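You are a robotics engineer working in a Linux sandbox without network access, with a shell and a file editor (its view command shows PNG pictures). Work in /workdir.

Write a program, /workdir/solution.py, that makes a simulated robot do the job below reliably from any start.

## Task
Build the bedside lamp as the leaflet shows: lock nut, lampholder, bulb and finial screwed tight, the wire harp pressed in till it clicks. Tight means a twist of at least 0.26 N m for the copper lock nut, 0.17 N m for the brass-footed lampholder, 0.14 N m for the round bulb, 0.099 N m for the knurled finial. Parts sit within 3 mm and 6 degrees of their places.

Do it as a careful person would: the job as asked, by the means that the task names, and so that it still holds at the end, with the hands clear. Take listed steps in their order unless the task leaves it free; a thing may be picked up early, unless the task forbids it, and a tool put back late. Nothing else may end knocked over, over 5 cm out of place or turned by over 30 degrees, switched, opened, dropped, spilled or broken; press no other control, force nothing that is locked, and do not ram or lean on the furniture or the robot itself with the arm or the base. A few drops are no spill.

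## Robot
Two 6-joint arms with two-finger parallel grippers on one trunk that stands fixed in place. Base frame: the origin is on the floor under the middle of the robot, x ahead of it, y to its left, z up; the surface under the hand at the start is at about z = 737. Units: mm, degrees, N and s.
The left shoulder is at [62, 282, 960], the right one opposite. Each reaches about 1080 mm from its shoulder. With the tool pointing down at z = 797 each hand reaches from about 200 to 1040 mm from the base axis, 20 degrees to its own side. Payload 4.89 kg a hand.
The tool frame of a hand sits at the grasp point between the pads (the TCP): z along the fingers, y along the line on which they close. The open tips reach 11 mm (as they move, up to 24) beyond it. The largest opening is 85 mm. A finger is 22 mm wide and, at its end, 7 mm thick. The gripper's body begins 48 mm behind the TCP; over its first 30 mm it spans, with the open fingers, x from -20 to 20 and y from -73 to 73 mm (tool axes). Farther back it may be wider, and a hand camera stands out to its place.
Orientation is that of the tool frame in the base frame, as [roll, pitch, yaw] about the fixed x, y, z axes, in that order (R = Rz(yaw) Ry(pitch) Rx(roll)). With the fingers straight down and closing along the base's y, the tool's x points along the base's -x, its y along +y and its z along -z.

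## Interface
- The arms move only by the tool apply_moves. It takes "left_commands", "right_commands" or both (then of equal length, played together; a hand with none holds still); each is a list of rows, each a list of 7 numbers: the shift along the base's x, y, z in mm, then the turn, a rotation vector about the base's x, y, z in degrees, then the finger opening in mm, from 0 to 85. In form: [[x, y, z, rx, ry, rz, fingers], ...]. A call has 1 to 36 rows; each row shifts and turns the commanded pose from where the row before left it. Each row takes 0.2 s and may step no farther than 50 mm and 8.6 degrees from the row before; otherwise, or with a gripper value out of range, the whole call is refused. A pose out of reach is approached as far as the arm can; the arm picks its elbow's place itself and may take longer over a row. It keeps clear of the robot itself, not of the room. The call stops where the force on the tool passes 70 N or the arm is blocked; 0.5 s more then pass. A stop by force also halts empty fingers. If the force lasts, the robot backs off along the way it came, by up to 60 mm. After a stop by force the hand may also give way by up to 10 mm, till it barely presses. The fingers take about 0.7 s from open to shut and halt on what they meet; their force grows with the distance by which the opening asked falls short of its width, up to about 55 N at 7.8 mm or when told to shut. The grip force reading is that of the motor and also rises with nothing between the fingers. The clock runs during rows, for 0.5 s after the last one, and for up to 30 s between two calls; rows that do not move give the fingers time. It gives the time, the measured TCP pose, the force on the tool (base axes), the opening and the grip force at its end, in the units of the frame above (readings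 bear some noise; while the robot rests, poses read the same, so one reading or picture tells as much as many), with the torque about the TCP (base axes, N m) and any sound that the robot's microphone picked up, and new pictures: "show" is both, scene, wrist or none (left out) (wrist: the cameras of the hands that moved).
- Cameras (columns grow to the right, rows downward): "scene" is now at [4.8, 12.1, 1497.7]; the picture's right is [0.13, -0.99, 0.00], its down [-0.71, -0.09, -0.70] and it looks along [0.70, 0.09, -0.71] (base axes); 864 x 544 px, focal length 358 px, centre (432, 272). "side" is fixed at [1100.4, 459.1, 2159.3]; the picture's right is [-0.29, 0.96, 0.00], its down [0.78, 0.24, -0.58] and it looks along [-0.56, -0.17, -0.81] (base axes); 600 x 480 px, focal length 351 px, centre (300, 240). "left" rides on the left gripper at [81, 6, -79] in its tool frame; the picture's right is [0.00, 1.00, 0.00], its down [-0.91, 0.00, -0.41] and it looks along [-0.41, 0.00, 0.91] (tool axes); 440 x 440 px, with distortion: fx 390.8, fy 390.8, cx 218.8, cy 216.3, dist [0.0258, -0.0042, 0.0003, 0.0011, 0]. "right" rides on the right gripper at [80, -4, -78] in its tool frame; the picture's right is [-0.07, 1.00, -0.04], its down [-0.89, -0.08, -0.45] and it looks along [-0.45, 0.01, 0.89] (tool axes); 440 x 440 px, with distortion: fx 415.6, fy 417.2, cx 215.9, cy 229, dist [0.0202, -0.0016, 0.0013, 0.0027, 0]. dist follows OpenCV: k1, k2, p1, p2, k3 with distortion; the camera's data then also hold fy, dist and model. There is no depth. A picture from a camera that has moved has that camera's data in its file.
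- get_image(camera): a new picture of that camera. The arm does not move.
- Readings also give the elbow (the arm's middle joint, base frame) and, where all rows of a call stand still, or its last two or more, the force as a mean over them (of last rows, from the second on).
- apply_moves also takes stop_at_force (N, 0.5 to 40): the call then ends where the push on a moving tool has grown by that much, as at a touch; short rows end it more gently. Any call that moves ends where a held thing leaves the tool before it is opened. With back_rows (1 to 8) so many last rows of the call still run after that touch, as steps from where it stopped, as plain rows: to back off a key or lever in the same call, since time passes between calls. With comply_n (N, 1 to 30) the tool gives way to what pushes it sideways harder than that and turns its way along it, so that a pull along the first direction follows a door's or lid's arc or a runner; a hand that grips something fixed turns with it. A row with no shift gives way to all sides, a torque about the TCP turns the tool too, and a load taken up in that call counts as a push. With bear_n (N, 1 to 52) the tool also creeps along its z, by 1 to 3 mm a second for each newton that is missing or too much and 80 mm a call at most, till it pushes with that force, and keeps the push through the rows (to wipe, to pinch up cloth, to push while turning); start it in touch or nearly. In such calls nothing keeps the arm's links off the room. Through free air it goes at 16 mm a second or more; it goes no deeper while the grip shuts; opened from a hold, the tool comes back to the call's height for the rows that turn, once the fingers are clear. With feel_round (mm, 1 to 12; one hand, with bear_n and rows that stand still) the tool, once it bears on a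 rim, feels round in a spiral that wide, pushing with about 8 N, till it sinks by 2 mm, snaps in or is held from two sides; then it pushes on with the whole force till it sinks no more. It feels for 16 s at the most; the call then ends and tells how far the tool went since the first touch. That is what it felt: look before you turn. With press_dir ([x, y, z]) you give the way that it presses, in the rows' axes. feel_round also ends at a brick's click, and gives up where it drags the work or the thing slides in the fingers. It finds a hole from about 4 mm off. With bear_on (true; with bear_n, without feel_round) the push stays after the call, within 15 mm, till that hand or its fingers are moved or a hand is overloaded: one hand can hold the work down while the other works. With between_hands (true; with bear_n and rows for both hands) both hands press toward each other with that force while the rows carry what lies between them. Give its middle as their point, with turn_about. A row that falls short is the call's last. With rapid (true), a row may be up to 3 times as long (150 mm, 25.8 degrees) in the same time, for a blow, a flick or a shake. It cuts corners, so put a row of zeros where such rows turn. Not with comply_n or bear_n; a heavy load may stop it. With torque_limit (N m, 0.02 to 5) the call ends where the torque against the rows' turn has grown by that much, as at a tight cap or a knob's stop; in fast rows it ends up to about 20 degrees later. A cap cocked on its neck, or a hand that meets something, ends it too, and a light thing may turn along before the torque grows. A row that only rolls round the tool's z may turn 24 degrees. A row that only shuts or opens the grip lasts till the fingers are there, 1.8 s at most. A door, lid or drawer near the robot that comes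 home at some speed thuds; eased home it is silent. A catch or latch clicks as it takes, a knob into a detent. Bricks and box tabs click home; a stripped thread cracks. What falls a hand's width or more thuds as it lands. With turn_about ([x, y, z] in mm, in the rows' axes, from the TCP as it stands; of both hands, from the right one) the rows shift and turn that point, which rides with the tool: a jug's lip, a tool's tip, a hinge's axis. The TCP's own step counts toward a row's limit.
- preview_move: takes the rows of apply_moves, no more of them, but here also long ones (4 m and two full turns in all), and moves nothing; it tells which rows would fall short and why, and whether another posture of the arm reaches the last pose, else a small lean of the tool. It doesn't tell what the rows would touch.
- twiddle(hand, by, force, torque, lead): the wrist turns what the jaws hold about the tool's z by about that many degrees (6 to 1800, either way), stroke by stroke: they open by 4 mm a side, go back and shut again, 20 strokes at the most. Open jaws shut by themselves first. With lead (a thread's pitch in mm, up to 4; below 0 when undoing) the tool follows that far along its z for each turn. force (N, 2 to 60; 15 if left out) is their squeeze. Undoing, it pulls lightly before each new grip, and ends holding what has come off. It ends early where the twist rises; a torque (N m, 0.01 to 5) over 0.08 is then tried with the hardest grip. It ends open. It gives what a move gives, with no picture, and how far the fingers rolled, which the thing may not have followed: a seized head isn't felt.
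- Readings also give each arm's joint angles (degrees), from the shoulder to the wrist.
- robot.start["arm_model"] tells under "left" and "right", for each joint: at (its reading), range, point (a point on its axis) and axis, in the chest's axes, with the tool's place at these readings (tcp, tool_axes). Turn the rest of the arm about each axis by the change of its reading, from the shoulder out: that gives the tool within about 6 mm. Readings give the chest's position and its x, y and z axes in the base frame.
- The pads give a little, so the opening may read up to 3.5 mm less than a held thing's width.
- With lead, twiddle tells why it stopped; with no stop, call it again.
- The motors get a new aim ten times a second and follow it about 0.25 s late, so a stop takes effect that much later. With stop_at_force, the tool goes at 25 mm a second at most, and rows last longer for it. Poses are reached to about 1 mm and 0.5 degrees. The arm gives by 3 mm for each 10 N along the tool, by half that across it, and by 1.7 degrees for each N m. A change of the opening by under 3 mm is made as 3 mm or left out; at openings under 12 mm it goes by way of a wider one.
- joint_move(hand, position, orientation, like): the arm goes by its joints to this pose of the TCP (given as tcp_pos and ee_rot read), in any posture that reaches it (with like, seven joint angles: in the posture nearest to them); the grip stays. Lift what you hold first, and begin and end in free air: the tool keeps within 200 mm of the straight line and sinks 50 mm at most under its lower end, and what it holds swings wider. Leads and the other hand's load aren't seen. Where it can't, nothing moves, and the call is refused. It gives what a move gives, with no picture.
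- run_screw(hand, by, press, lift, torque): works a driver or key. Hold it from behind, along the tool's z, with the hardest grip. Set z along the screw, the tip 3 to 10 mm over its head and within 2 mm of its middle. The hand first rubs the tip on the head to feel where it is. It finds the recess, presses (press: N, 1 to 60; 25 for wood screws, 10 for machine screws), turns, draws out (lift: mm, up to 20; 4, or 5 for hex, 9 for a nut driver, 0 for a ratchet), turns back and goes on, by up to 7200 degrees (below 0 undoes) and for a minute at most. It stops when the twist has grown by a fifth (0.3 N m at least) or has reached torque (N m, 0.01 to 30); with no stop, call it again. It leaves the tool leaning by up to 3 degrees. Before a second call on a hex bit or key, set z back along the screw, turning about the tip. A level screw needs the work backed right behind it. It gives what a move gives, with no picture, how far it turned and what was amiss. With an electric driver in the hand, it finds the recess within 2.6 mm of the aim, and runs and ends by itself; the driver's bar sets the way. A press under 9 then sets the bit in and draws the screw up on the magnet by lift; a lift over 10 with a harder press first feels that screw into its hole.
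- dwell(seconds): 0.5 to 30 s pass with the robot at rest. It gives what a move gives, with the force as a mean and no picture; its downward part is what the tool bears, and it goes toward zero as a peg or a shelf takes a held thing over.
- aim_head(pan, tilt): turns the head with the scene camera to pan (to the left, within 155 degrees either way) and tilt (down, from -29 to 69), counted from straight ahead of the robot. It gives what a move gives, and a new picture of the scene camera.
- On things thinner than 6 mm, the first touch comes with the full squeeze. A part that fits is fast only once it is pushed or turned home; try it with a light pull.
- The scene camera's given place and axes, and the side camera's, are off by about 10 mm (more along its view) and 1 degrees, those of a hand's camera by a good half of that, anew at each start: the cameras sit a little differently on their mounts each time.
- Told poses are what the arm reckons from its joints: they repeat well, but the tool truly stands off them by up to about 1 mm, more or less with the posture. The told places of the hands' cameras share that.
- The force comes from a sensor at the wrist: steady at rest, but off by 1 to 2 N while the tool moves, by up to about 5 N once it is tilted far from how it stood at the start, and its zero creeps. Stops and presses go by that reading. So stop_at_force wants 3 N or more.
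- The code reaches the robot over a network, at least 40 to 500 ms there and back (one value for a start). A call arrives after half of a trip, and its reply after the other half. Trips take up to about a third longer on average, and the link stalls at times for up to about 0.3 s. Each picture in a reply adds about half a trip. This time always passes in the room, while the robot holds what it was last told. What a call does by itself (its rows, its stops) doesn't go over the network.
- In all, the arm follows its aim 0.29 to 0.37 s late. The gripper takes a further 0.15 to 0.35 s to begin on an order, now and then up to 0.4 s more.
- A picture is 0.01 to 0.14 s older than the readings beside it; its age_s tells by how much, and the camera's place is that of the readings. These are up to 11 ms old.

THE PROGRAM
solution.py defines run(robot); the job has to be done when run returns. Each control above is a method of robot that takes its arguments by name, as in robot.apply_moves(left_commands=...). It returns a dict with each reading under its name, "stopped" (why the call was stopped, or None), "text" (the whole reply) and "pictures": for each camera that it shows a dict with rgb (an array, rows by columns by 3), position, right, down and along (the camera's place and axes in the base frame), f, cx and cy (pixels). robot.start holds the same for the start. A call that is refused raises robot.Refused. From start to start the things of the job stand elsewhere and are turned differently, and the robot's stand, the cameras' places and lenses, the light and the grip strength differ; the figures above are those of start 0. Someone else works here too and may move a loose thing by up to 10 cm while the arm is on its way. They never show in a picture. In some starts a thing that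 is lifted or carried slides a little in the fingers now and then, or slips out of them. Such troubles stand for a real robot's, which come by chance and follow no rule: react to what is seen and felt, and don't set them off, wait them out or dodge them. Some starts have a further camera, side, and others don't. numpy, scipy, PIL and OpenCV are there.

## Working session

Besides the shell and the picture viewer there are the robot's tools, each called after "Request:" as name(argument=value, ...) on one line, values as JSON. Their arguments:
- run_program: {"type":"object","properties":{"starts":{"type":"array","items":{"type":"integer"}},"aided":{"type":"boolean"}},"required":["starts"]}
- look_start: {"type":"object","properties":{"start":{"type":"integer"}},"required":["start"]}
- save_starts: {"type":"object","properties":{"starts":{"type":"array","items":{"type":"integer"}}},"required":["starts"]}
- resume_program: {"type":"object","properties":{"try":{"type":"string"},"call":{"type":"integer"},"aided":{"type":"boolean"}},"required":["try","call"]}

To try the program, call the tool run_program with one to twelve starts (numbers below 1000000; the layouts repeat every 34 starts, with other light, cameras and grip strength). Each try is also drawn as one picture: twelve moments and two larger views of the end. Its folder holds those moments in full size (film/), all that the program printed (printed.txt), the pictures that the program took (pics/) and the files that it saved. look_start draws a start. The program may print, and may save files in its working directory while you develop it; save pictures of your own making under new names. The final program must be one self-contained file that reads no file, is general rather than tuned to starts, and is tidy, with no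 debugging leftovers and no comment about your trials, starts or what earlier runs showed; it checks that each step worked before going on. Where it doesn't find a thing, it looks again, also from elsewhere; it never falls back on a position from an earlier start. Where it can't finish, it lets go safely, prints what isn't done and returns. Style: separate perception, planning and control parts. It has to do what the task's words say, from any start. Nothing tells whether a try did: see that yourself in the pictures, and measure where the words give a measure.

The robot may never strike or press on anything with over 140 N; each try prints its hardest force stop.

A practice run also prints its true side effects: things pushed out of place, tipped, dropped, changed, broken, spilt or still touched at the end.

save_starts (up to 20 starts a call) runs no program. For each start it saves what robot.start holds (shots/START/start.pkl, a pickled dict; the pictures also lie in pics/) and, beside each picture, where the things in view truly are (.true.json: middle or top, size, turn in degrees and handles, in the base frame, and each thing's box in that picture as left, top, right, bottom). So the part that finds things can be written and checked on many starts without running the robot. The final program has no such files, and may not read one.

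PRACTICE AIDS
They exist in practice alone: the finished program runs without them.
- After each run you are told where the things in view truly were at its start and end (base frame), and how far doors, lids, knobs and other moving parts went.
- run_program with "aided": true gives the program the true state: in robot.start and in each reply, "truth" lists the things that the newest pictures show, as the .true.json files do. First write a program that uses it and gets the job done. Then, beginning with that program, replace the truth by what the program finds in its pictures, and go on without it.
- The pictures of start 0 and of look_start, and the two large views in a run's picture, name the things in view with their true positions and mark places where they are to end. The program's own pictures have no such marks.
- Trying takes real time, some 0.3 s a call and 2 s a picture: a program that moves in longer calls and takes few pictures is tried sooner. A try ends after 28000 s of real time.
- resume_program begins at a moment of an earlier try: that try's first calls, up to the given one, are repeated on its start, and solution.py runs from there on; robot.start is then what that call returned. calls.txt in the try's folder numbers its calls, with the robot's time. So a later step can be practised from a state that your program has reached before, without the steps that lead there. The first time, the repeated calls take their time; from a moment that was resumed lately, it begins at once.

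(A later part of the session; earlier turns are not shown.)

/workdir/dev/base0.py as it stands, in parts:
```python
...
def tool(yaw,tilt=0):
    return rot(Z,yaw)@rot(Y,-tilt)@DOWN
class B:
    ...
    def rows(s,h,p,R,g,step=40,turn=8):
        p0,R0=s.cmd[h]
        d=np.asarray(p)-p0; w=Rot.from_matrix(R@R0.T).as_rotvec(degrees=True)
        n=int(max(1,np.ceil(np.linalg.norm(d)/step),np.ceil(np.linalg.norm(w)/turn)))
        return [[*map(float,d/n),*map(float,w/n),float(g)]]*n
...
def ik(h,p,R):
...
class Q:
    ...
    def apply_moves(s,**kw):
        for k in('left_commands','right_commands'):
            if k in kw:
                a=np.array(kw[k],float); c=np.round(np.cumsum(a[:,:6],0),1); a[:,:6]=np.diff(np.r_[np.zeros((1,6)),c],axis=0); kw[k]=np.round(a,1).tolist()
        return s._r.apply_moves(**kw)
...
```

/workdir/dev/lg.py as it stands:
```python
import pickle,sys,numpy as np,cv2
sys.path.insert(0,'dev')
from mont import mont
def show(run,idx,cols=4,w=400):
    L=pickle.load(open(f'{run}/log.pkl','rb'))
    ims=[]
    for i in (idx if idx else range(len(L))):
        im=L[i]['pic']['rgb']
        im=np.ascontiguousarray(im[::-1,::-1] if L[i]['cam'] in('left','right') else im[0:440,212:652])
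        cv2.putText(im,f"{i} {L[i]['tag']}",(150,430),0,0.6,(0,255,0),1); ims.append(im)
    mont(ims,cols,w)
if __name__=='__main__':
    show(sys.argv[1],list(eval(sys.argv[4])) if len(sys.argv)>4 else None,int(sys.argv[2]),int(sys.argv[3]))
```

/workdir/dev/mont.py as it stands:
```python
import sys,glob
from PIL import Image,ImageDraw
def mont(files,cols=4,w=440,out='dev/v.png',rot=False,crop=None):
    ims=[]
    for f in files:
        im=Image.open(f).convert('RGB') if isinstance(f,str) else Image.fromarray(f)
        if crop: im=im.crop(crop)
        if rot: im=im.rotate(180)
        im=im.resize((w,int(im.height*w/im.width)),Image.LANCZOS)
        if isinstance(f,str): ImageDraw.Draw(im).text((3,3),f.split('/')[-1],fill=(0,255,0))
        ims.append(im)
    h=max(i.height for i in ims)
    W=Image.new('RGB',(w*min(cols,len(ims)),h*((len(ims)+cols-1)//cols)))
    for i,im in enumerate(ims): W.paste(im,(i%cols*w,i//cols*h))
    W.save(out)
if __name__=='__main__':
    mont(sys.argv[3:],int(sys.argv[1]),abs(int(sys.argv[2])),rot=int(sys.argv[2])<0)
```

View /workdir/dev/v1.png

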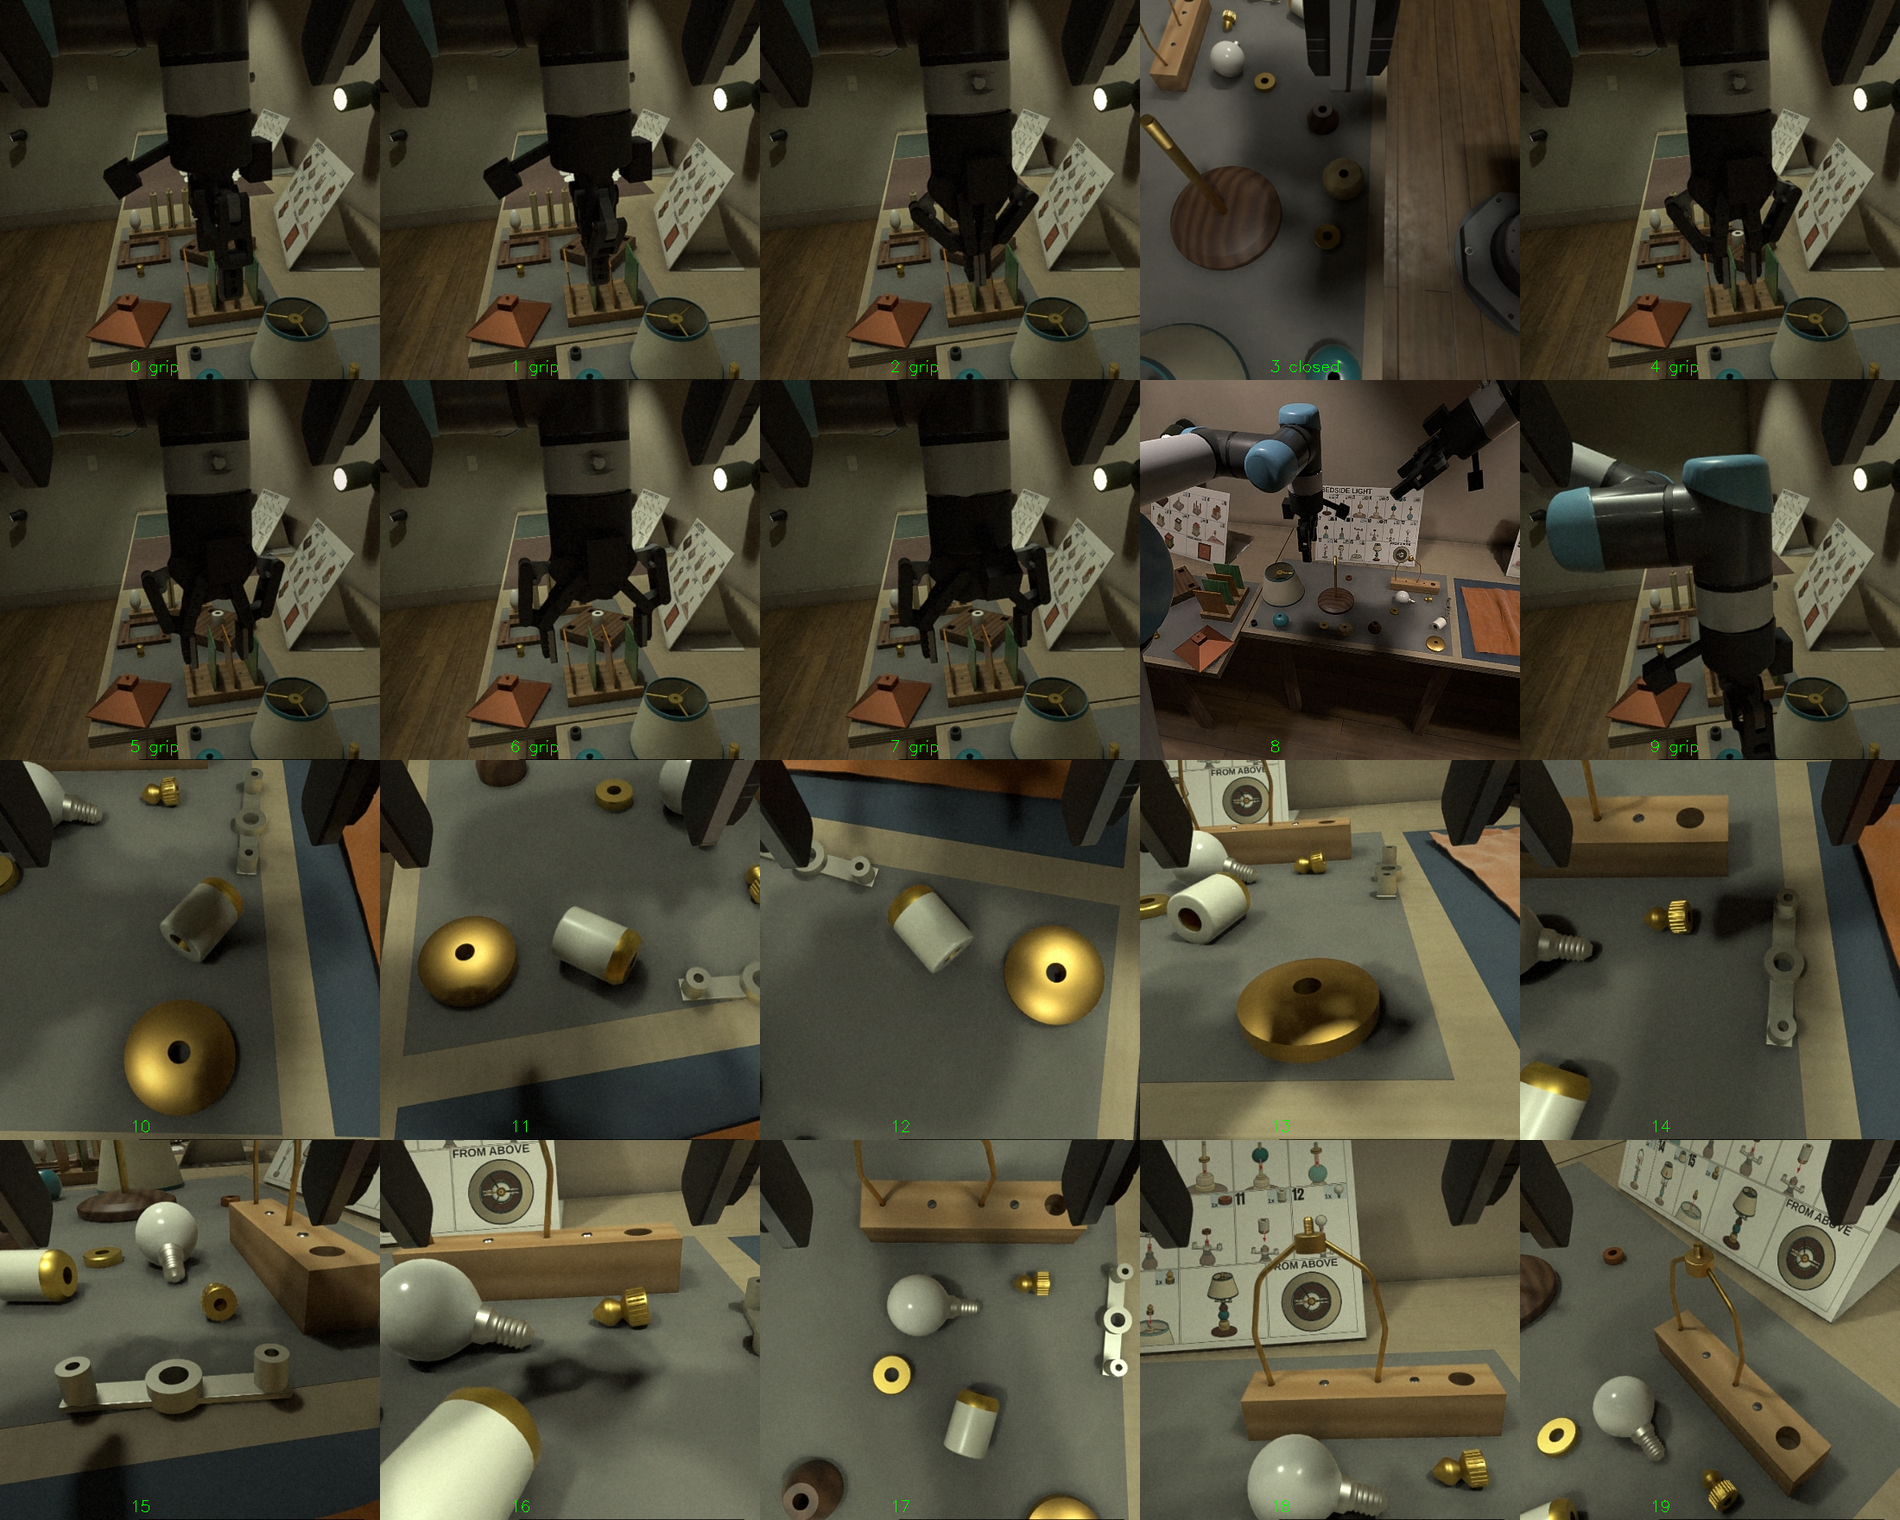

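View /workdir/dev/v.png

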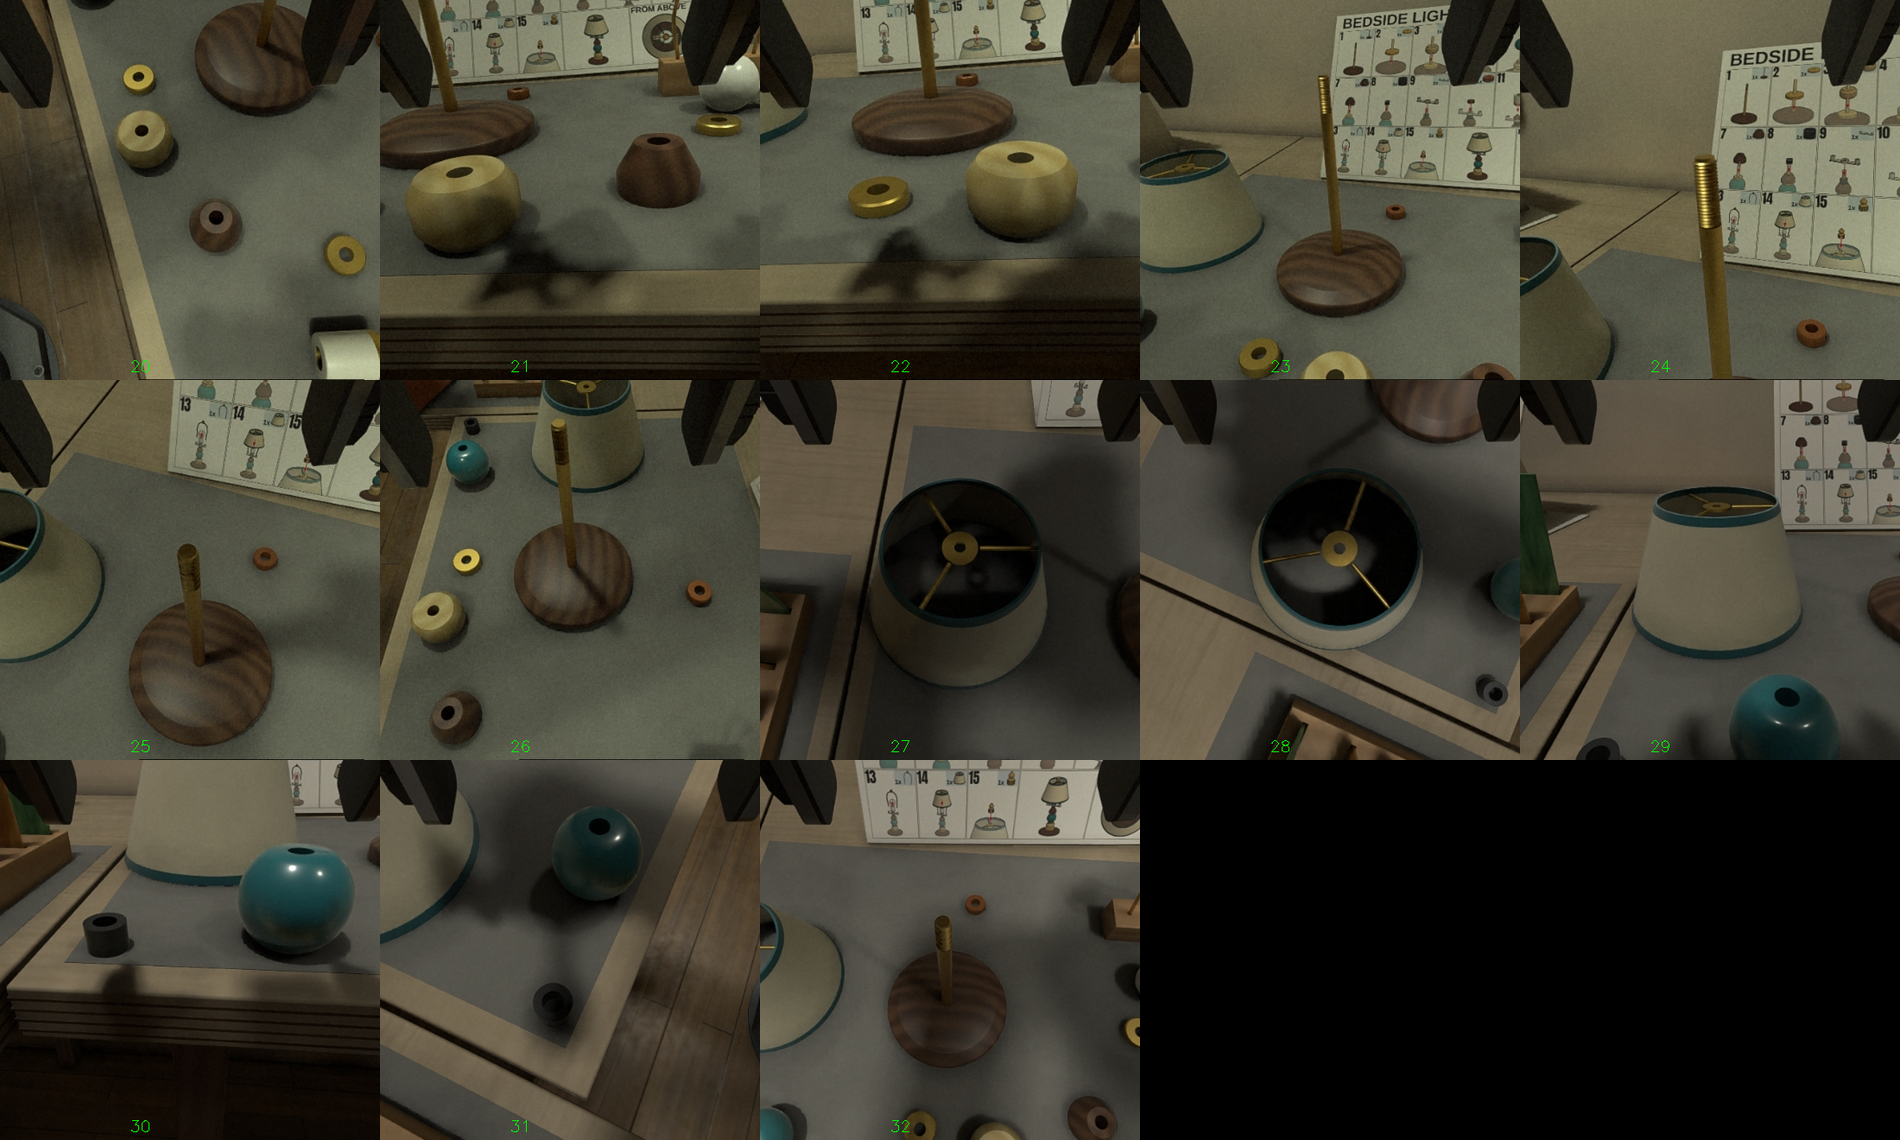

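```bash
mkdir -p /workdir/src && cd /workdir && cat > src/00_head.py <<'E'
"""Builds the bedside lamp with a two-armed robot.

Sections: geometry, models (parts, hand, arm), perception, planning, control and the job.
Units are mm, degrees, N and N m; poses are in the robot's base frame unless said otherwise.
"""
import heapq
import itertools
from dataclasses import dataclass, field

import cv2
import numpy as np
from scipy.optimize import least_squares
from scipy.spatial.distance import cdist
from scipy.spatial.transform import Rotation

# ======================================================================================
# Geometry
# ======================================================================================

X, Y, Z = np.eye(3)


def unit(v):
    v = np.asarray(v, float)
    return v / (np.linalg.norm(v, axis=-1, keepdims=True) + 1e-12)


def length(v):
    return np.linalg.norm(v, axis=-1)


def turn(vector):
    """Rotation matrix of a rotation vector given in degrees."""
    return cv2.Rodrigues(np.radians(np.asarray(vector, float)))[0]


def turn_vector(matrix):
    return Rotation.from_matrix(matrix).as_rotvec(degrees=True)


def angle_between(a, b):
    return np.degrees(np.arctan2(length(np.cross(a, b)), np.dot(a, b)))


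def swing(a, b):
    """The smallest rotation that takes direction a to direction b."""
    axis = np.cross(a, b)
    if length(axis) < 1e-9:
        axis = np.cross(a, X if abs(unit(a)[0]) < 0.9 else Y)
    return turn(unit(axis) * angle_between(a, b))


def heading(yaw):
    return np.array([np.cos(np.radians(yaw)), np.sin(np.radians(yaw)), 0.0])


def bearing(v):
    return np.degrees(np.arctan2(v[1], v[0]))


def wrap(angle, period=360):
    return (angle + period / 2) % period - period / 2


class Pose:
    """A place p and an orientation R."""

    def __init__(self, p=(0, 0, 0), R=None):
        self.p = np.array(p, float)
        self.R = np.eye(3) if R is None else R

    def __matmul__(self, other):
        return Pose(self.p + self.R @ other.p, self.R @ other.R)

    def __call__(self, points):
        return np.asarray(points) @ self.R.T + self.p

    @property
    def inverse(self):
        return Pose(-self.p @ self.R, self.R.T)

    @property
    def axis(self):
        return self.R[:, 2]

    def shifted(self, shift):
        return Pose(self.p + shift, self.R)

    def turned(self, rotation, about):
        return Pose(about + rotation @ (self.p - about), rotation @ self.R)


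def tool_axes(yaw, tilt=0.0):
    """A hand that closes level; tilt > 0 leans it with its camera below, < 0 with it above."""
    return turn(Z * yaw) @ turn(-Y * tilt) @ np.diag([-1.0, 1.0, -1.0])


def tool_yaw(pose):
    return bearing(pose.R[:, 1]) - 90


class Leg:
    """A straight move of the tool that turns about the vertical by `spin` on the way."""

    def __init__(self, start, end, spin=None):
        self.start, self.end = start, end
        self.spin = wrap(tool_yaw(end) - tool_yaw(start)) if spin is None else spin
        self.lean = turn_vector(turn(-Z * self.spin) @ end.R @ start.R.T)

    def at(self, share):
        R = turn(Z * self.spin * share) @ turn(self.lean * share) @ self.start.R
        return Pose(self.start.p + share * (self.end.p - self.start.p), R)

    def steps(self, shift, angle):
        """How many steps of at most this shift and angle the move takes."""
        return max(length(self.end.p - self.start.p) / shift, length(self.lean + Z * self.spin) / angle)
E
cat > dev/exp_survey.py <<'E'

import pickle,time
MIRROR = {'left': np.eye(3), 'right': np.diag([1.0, -1.0, 1.0])}
class Arm:
    def __init__(s,robot,name,st): s.robot,s.name,s.st=robot,name,st
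    @property
    def pose(s):
        L=s.st['L']; return Pose(L[s.name+'_tcp_pos'],Rotation.from_euler('xyz',L[s.name+'_ee_rot'],degrees=True).as_matrix())
    def go(s,pose,spin=None):
        leg=Leg(s.pose,pose,spin); n=int(np.ceil(leg.steps(45,8.3)))
        w=np.r_[0,.5,np.ones(max(n-1,0)),.5,0]; P=[leg.at(t) for t in np.cumsum(w)/w.sum()]
        a=np.array([[*(b.p-a.p),*turn_vector(b.R@a.R.T)] for a,b in zip(P,P[1:])])
        a=np.diff(np.r_[np.zeros((1,6)),np.round(np.cumsum(a,0),1)],axis=0); rows=np.round(np.c_[a,np.full(len(a),85)],1).tolist()
        for i in range(0,len(rows),36): s.st['L']=s.robot.apply_moves(**{s.name+'_commands':rows[i:i+36]})
        e=length(s.pose.p-pose.p)
        if e>1.5 or s.st['L']['stopped']: print('OFF',s.name,pose.p,e,s.st['L']['text'][:200])
def run(robot):
    t0=time.time();st={'L':robot.start};A={h:Arm(robot,h,st) for h in MIRROR};log=[]
    def pic(h,tag):
        r=robot.get_image(camera=h);log.append(dict(tag=tag,cam=h,pic=r['pictures'][h],state={k:v for k,v in st['L'].items() if k not in('pictures','text')},truth=r.get('truth')))
    A['left'].go(Pose((500,480,1080),tool_axes(0)))
    for h,V in(('right',[(680,40,20,-18),(690,-110,-10,-18),(690,-260,10,-18),(800,-260,10,0),(790,-110,-10,0),(740,20,15,5),(780,-150,45,25),(700,100,0,30),(730,60,-30,15)]),
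               ('left',[(690,430,-10,-18),(690,280,10,-18),(690,130,-20,-18),(790,150,-15,0),(810,280,10,0),(810,430,-10,0),(800,440,-45,25),(730,180,0,30),(760,0,35,20)])):
        for i,(x,y,yaw,tilt) in enumerate(V):
            A[h].go(Pose((x,y,1050 if i<6 else 1030),tool_axes(yaw,tilt)));pic(h,'survey' if i<6 else 'leaflet')
        if h=='right':A[h].go(Pose((500,-420,1080),tool_axes(0)))
    pickle.dump(log,open('log.pkl','wb'));print('wall',t0%10000,time.time()%10000,'clock',st['L']['clock'])
E
cat src/00_head.py dev/exp_survey.py > solution.py
python3 - <<'E'
import sys;sys.path.insert(0,'dev')
from base0 import *
for h,V in(('right',[(680,40,20,-18),(690,-110,-10,-18),(690,-260,10,-18),(800,-260,10,0),(790,-110,-10,0),(740,20,15,5),(780,-150,45,25),(700,100,0,30),(730,60,-30,15)]),
               ('left',[(690,430,-10,-18),(690,280,10,-18),(690,130,-20,-18),(790,150,-15,0),(810,280,10,0),(810,430,-10,0),(800,440,-45,25),(730,180,0,30),(760,0,35,20)])):
    for x,y,yaw,t in V:
        q=ik(h,np.array([x,y,1050.]),tool(yaw,t)); print(h,x,y,None if q is None else q.round())
E
```

```text
right 680 40 None
right 690 -110 [13. 38. 49. 71. 83. 22.]
right 690 -260 [ 3. 32. 59. 74. 92. -7.]
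right 800 -260 [ 2. 37. 55. 91. 90. -8.]
right 790 -110 [13. 43. 44. 87. 90. 23.]
right 740 20 [24. 42. 46. 94. 91.  9.]
right 780 -150 [  6.  27.  79. 125.  74. -37.]
right 700 100 [ 35.  36.  67. 128. 106.  31.]
right 730 60 [ 30.  45.  44.  97. 103.  59.]
left 690 430 [-11.  29.  65.  77.  96. -20.]
left 690 280 [-1. 30. 62. 75. 87.  9.]
left 690 130 [14. 39. 47. 69. 92. -6.]
left 790 150 [10. 40. 49. 89. 90. -5.]
left 810 280 [ 0. 38. 53. 91. 90. 10.]
left 810 430 [-11.  35.  57.  92.  90. -21.]
left 800 440 [-19.  25.  79. 115.  68. -62.]
left 730 180 [ 11.  19.  94. 142.  95.   9.]
left 760 0 [ 27.  42.  50. 102. 108.  60.]
```

```bash
cd /workdir && sed -i 's/(680,40,20,-18)/(640,30,20,-13)/' dev/exp_survey.py && cat src/00_head.py dev/exp_survey.py > solution.py
```

```text
(no output)
```

Request:
run_program(starts=[1,2,3,4], aided=true)

```text
start 1: the program ran to its end; ended at 44 s after 38 calls; force stops 0; side effects: none; picture: runs/015_start1/film.png
truly, at the start (base frame, mm): round lamp foot middle [702.0, 97.0, 827.0], turned 20.0 degrees; brass foot cup middle [957.0, -176.0, 740.0], turned 145.0 degrees; maple barrel middle [639.0, 277.0, 748.0], turned 173.0 degrees; brass ring middle [975.0, -110.0, 738.0], turned 153.0 degrees; glazed ball middle [703.0, 241.0, 756.0], turned 162.0 degrees; brass ring middle [857.0, 26.0, 738.0], turned -90.0 degrees; walnut cone middle [730.0, -259.0, 747.0], turned 8.0 degrees; black neck sleeve middle [637.0, -200.0, 741.0], turned 56.0 degrees; harp saddle middle [800.0, -217.0, 742.0], turned 100.0 degrees; linen shade middle [916.0, 186.0, 781.0], turned 174.0 degrees; copper lock nut middle [866.0, 313.0, 739.0], turned 45.0 degrees; brass-footed lampholder middle [965.0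, -1.0, 750.0], turned 136.0 degrees; round bulb middle [840.0, -81.0, 751.0], turned -19.0 degrees; wire harp middle [884.0, -151.0, 804.0], turned -93.0 degrees; knurled finial middle [761.0, -188.0, 742.0], turned 133.0 degrees; lantern pane middle [657.0, 475.0, 802.0], turned -93.0 degrees
truly, at the end (base frame, mm): round lamp foot middle [702.0, 97.0, 827.0], turned 20.0 degrees; brass foot cup middle [957.0, -176.0, 740.0], turned 145.0 degrees; brass ring middle [975.0, -110.0, 738.0], turned 153.0 degrees; glazed ball middle [703.0, 241.0, 756.0], turned 162.0 degrees; brass ring middle [857.0, 26.0, 738.0], turned -90.0 degrees; walnut cone middle [730.0, -259.0, 747.0], turned 8.0 degrees; black neck sleeve middle [637.0, -200.0, 741.0], turned 56.0 degrees; harp saddle middle [800.0, -217.0, 742.0], turned 100.0 degrees; linen shade middle [916.0, 186.0, 781.0], turned 174.0 degrees; copper lock nut middle [866.0, 313.0, 739.0], turned 45.0 degrees; brass-footed lampholder middle [965.0, -1.0, 750.0], turned 136.0 degrees; round bulb middle [840.0, -81.0, 751.0], turned -19.0 degrees; wire harp middle [884.0, -151.0, 804.0], turned -93.0 degrees; knurled finial middle [761.0, -188.0, 742.0], turned 133.0 degrees; leaflet middle [1114.0, 46.0, 860.0], turned -92.0 degrees; orange duster middle [762.0, -489.0, 736.0], its own corners [[618.0, -349.0, 735.0], [620.0, -631.0, 735.0], [908.0, -629.0, 735.0], [905.0, -347.0, 735.0]], 99% lying open
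wall 6136.541973590851 6163.860942363739 clock 43.5

start 2: the program ran to its end; ended at 62 s after 38 calls; force stops 0; side effects: none; picture: runs/015_start2/film.png
truly, at the start (base frame, mm): round lamp foot middle [817.0, 133.0, 836.0], turned -107.0 degrees; brass foot cup middle [734.0, 333.0, 753.0], turned -26.0 degrees; maple barrel middle [780.0, 0.0, 760.0], turned 97.0 degrees; brass ring middle [698.0, 147.0, 751.0], turned 102.0 degrees; glazed ball middle [642.0, 406.0, 768.0], turned 174.0 degrees; brass ring middle [675.0, 69.0, 751.0], turned -105.0 degrees; walnut cone middle [618.0, -74.0, 759.0], turned 149.0 degrees; black neck sleeve middle [751.0, -209.0, 754.0], turned -46.0 degrees; harp saddle middle [911.0, 90.0, 755.0], turned -92.0 degrees; linen shade middle [883.0, 328.0, 792.0], turned 163.0 degrees; copper lock nut middle [685.0, -8.0, 752.0], turned -75.0 degrees; brass-footed lampholder middle [917.0, 188.0, 762.0], turned 102.0 degrees; round bulb middle [733.0, 19.0, 763.0], turned -158.0 degrees; wire harp middle [883.0, -56.0, 814.0], turned -91.0 degrees; knurled finial middle [810.0, -179.0, 754.0], turned 29.0 degrees; lantern pane middle [642.0, 562.0, 806.0], turned -91.0 degrees
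truly, at the end (base frame, mm): round lamp foot middle [817.0, 133.0, 836.0], turned -107.0 degrees; brass foot cup middle [734.0, 333.0, 753.0], turned -26.0 degrees; maple barrel middle [780.0, 0.0, 760.0], turned 97.0 degrees; brass ring middle [698.0, 147.0, 751.0], turned 102.0 degrees; glazed ball middle [642.0, 406.0, 768.0], turned 174.0 degrees; brass ring middle [675.0, 69.0, 751.0], turned -105.0 degrees; walnut cone middle [618.0, -74.0, 759.0], turned 149.0 degrees; black neck sleeve middle [751.0, -209.0, 754.0], turned -46.0 degrees; harp saddle middle [911.0, 90.0, 755.0], turned -92.0 degrees; linen shade middle [883.0, 328.0, 792.0], turned 163.0 degrees; copper lock nut middle [685.0, -8.0, 752.0], turned -75.0 degrees; brass-footed lampholder middle [917.0, 188.0, 762.0], turned 102.0 degrees; round bulb middle [733.0, 19.0, 763.0], turned -158.0 degrees; wire harp middle [883.0, -56.0, 814.0], turned -91.0 degrees; knurled finial middle [810.0, -179.0, 754.0], turned 29.0 degrees; leaflet middle [1089.0, 150.0, 880.0], turned -92.0 degrees
wall 6136.562668085098 6171.287997484207 clock 61.1

start 3: the program ran to its end; ended at 42 s after 38 calls; force stops 0; side effects: none; picture: runs/015_start3/film.png
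truly, at the start (base frame, mm): round lamp foot middle [794.0, 122.0, 843.0], turned -176.0 degrees; brass foot cup middle [622.0, -219.0, 754.0], turned -17.0 degrees; maple barrel middle [901.0, -23.0, 762.0], turned 141.0 degrees; brass ring middle [678.0, 194.0, 752.0], turned 137.0 degrees; glazed ball middle [738.0, -36.0, 770.0], turned 165.0 degrees; brass ring middle [645.0, 53.0, 752.0], turned -77.0 degrees; walnut cone middle [604.0, -89.0, 761.0], turned -97.0 degrees; harp saddle middle [686.0, -87.0, 756.0], turned 104.0 degrees; linen shade middle [787.0, 322.0, 796.0], turned 7.0 degrees; copper lock nut middle [667.0, 367.0, 753.0], turned -141.0 degrees; brass-footed lampholder middle [930.0, 201.0, 763.0], turned 12.0 degrees; round bulb middle [643.0, -42.0, 765.0], turned -110.0 degrees; wire harp middle [865.0, -94.0, 819.0], turned -92.0 degrees; knurled finial middle [741.0, -158.0, 755.0], turned 7.0 degrees; lantern pane middle [633.0, 526.0, 807.0], turned -92.0 degrees; lantern pane middle [678.0, 524.0, 807.0], turned -92.0 degrees
truly, at the end (base frame, mm): round lamp foot middle [794.0, 122.0, 843.0], turned -176.0 degrees; brass foot cup middle [622.0, -219.0, 754.0], turned -17.0 degrees; maple barrel middle [901.0, -23.0, 762.0], turned 141.0 degrees; brass ring middle [678.0, 194.0, 752.0], turned 137.0 degrees; glazed ball middle [738.0, -36.0, 770.0], turned 165.0 degrees; brass ring middle [645.0, 53.0, 752.0], turned -77.0 degrees; walnut cone middle [604.0, -89.0, 761.0], turned -97.0 degrees; black neck sleeve middle [925.0, -119.0, 755.0], turned 28.0 degrees; harp saddle middle [686.0, -87.0, 756.0], turned 104.0 degrees; linen shade middle [787.0, 322.0, 796.0], turned 7.0 degrees; brass-footed lampholder middle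 [930.0, 201.0, 763.0], turned 12.0 degrees; round bulb middle [643.0, -42.0, 765.0], turned -110.0 degrees; wire harp middle [865.0, -94.0, 819.0], turned -92.0 degrees; knurled finial middle [741.0, -158.0, 755.0], turned 7.0 degrees; leaflet middle [1079.0, 68.0, 890.0], turned -92.0 degrees; orange duster middle [750.0, -435.0, 749.0], its own corners [[602.0, -299.0, 748.0], [611.0, -581.0, 748.0], [898.0, -572.0, 748.0], [889.0, -290.0, 748.0]], 99% lying open
wall 6136.141964912415 6163.616225242615 clock 42.4

start 4: the program ran to its end; ended at 59 s after 38 calls; force stops 0; side effects: none; picture: runs/015_start4/film.png
truly, at the start (base frame, mm): round lamp foot middle [913.0, 104.0, 834.0], turned 41.0 degrees; brass foot cup middle [990.0, -161.0, 749.0], turned -166.0 degrees; maple barrel middle [693.0, 192.0, 757.0], turned -48.0 degrees; brass ring middle [735.0, 280.0, 748.0], turned -10.0 degrees; glazed ball middle [740.0, 81.0, 765.0], turned 130.0 degrees; brass ring middle [735.0, 7.0, 748.0], turned 141.0 degrees; walnut cone middle [679.0, 293.0, 756.0], turned 170.0 degrees; black neck sleeve middle [742.0, 334.0, 750.0], turned -171.0 degrees; harp saddle middle [662.0, 30.0, 751.0], turned -88.0 degrees; linen shade middle [895.0, 289.0, 789.0], turned -85.0 degrees; copper lock nut middle [692.0, -94.0, 749.0], turned -60.0 degrees; brass-footed lampholder middle [836.0, -252.0, 758.0], turned -156.0 degrees; round bulb middle [728.0, -218.0, 760.0], turned -97.0 degrees; wire harp middle [901.0, -89.0, 812.0], turned -94.0 degrees; knurled finial middle [791.0, -176.0, 751.0], turned -55.0 degrees; copper roof middle [563.0, 539.0, 775.0], turned -116.0 degrees
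truly, at the end (base frame, mm): round lamp foot middle [913.0, 104.0, 834.0], turned 41.0 degrees; brass foot cup middle [990.0, -161.0, 749.0], turned -166.0 degrees; maple barrel middle [693.0, 192.0, 757.0], turned -48.0 degrees; glazed ball middle [740.0, 81.0, 765.0], turned 130.0 degrees; brass ring middle [735.0, 7.0, 748.0], turned 141.0 degrees; walnut cone middle [679.0, 293.0, 756.0], turned 170.0 degrees; harp saddle middle [662.0, 30.0, 751.0], turned -88.0 degrees; linen shade middle [895.0, 289.0, 789.0], turned -85.0 degrees; copper lock nut middle [692.0, -94.0, 749.0], turned -60.0 degrees; brass-footed lampholder middle [836.0, -252.0, 758.0], turned -156.0 degrees; round bulb middle [728.0, -218.0, 760.0], turned -97.0 degrees; wire harp middle [901.0, -89.0, 812.0], turned -94.0 degrees; knurled finial middle [791.0, -176.0, 751.0], turned -55.0 degrees; orange duster middle [776.0, -425.0, 745.0], its own corners [[632.0, -284.0, 745.0], [632.0, -566.0, 745.0], [920.0, -566.0, 745.0], [919.0, -284.0, 745.0]], 99% lying open; leaflet middle [1120.0, 175.0, 873.0], turned -93.0 degrees
wall 6136.131177902222 6170.121091365814 clock 58.4
```

```bash
cd /workdir; tail -n 3 runs/01[5-8]*/printed.txt | cut -c1-300; df -h . | tail -1
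```

```text
==> runs/015_start1/printed.txt <==
wall 6136.541973590851 6163.860942363739 clock 43.5

==> runs/015_start2/printed.txt <==
wall 6136.562668085098 6171.287997484207 clock 61.1

==> runs/015_start3/printed.txt <==
wall 6136.141964912415 6163.616225242615 clock 42.4

==> runs/015_start4/printed.txt <==
wall 6136.131177902222 6170.121091365814 clock 58.4
/dev/vda        252G  1.9G   80G   3% /
```

```bash
cd /workdir; python3 dev/lg.py runs/015_start1 6 320; python3 -c "
import pickle
L=pickle.load(open('runs/015_start1/log.pkl','rb'))
print(L[0]['truth'][0], L[0]['pic']['age_s'])"; ls runs/015_start1 runs/015_start1/pics | head -20
```

```text
{'name': 'round lamp foot', 'centre': [702.0, 97.0, 827.0], 'size': [121.0, 121.0, 186.0], 'yaw': 20.0, 'tilt': 0, 'foot_top_z': [734.0, 920.0]} 0.036
runs/015_start1:
calls.txt
film
film.png
log.pkl
pics
printed.txt
solution.py

runs/015_start1/pics:
000_left.json
000_left.png
000_right.json
000_right.png
000_scene.json
000_scene.png
000_side.json
000_side.png
003_right.json
003_right.png
```

View /workdir/dev/v.png

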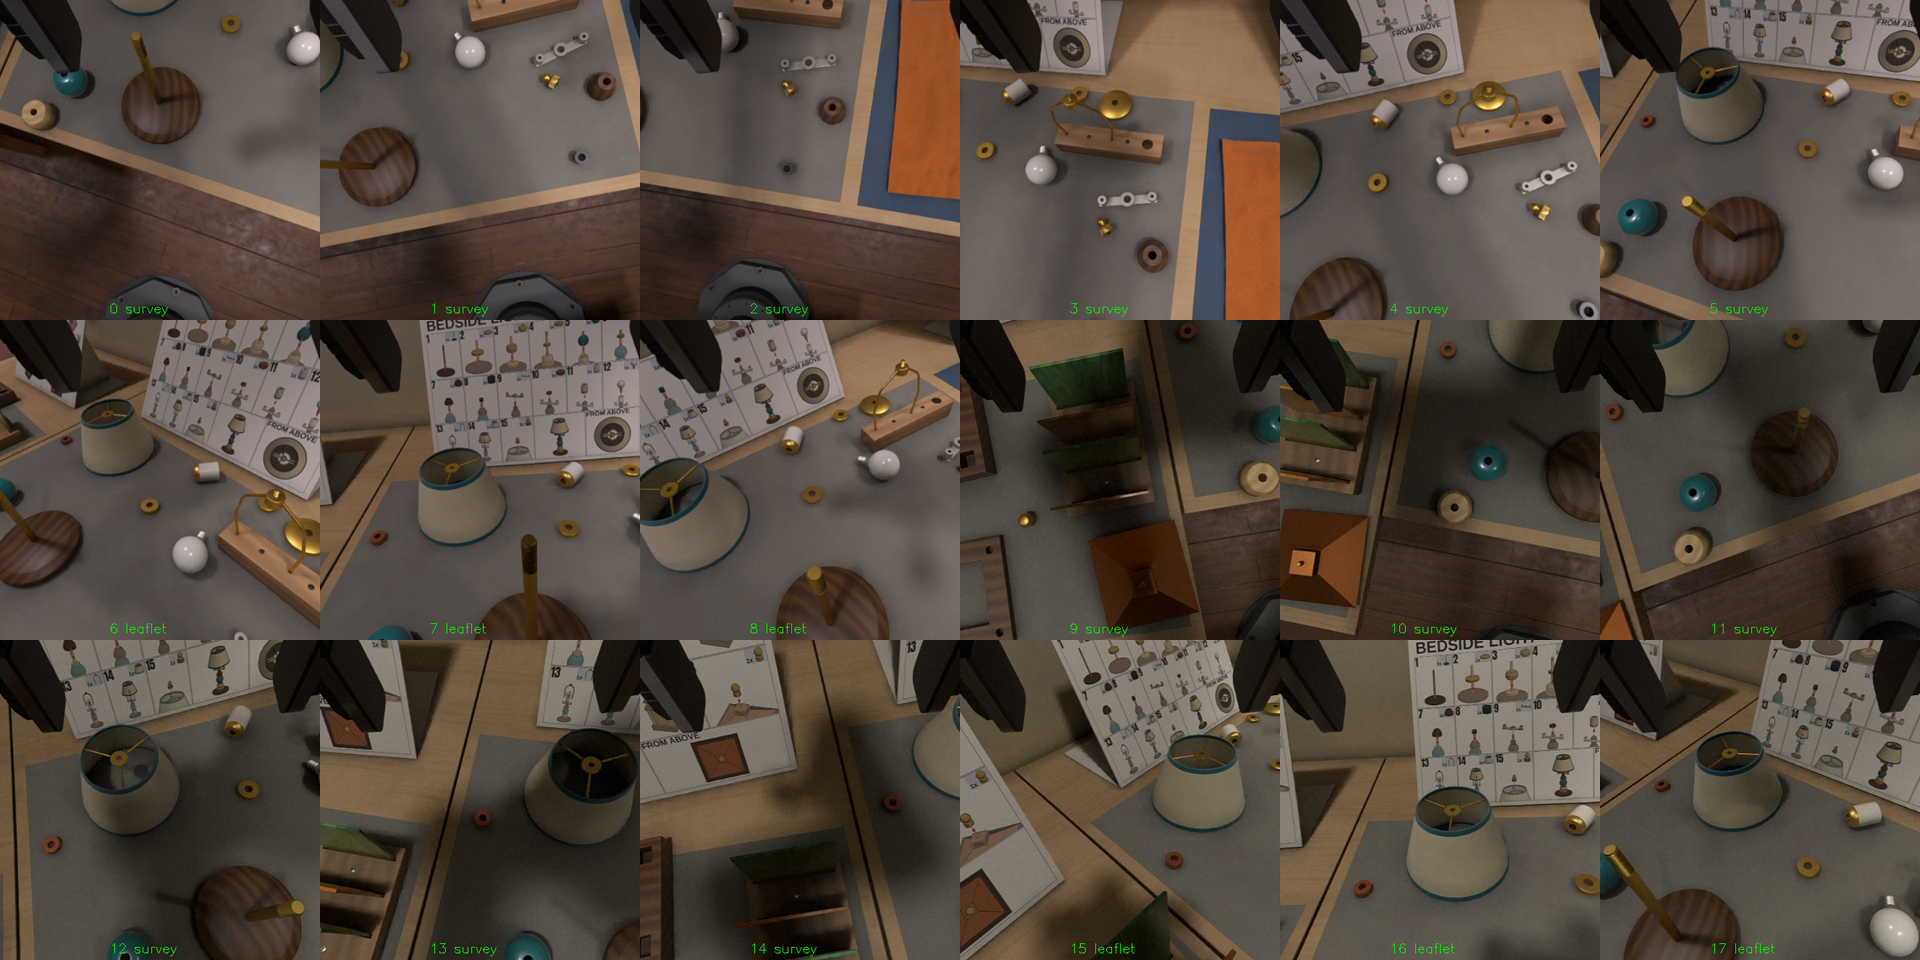

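```bash
cd /workdir && python3 - <<'E'
s=open('dev/exp_survey.py').read()
s=s.replace('(640,30,20,-13),(690,-110,-10,-18),(690,-260,10,-18),(800,-260,10,0)','(665,30,20,-9),(690,-110,-10,-10),(690,-260,10,-10),(820,-260,10,0)')
s=s.replace('(690,430,-10,-18),(690,280,10,-18),(690,130,-20,-18),(790,150,-15,0),(810,280,10,0),(810,430,-10,0)','(690,430,-10,-10),(690,280,10,-10),(690,130,-20,-10),(810,150,-15,0),(830,280,10,0),(840,430,-20,0)')
s=s.replace("    pickle.dump(log,open('log.pkl','wb'));print('wall',t0%10000,time.time()%10000,'clock',st['L']['clock'])","    pickle.dump(log,open('log.pkl','wb'));robot.aim_head(pan=120,tilt=-20)")
open('dev/exp_survey.py','w').write(s)
E
cat src/00_head.py dev/exp_survey.py > solution.py
```

```text
(no output)
```

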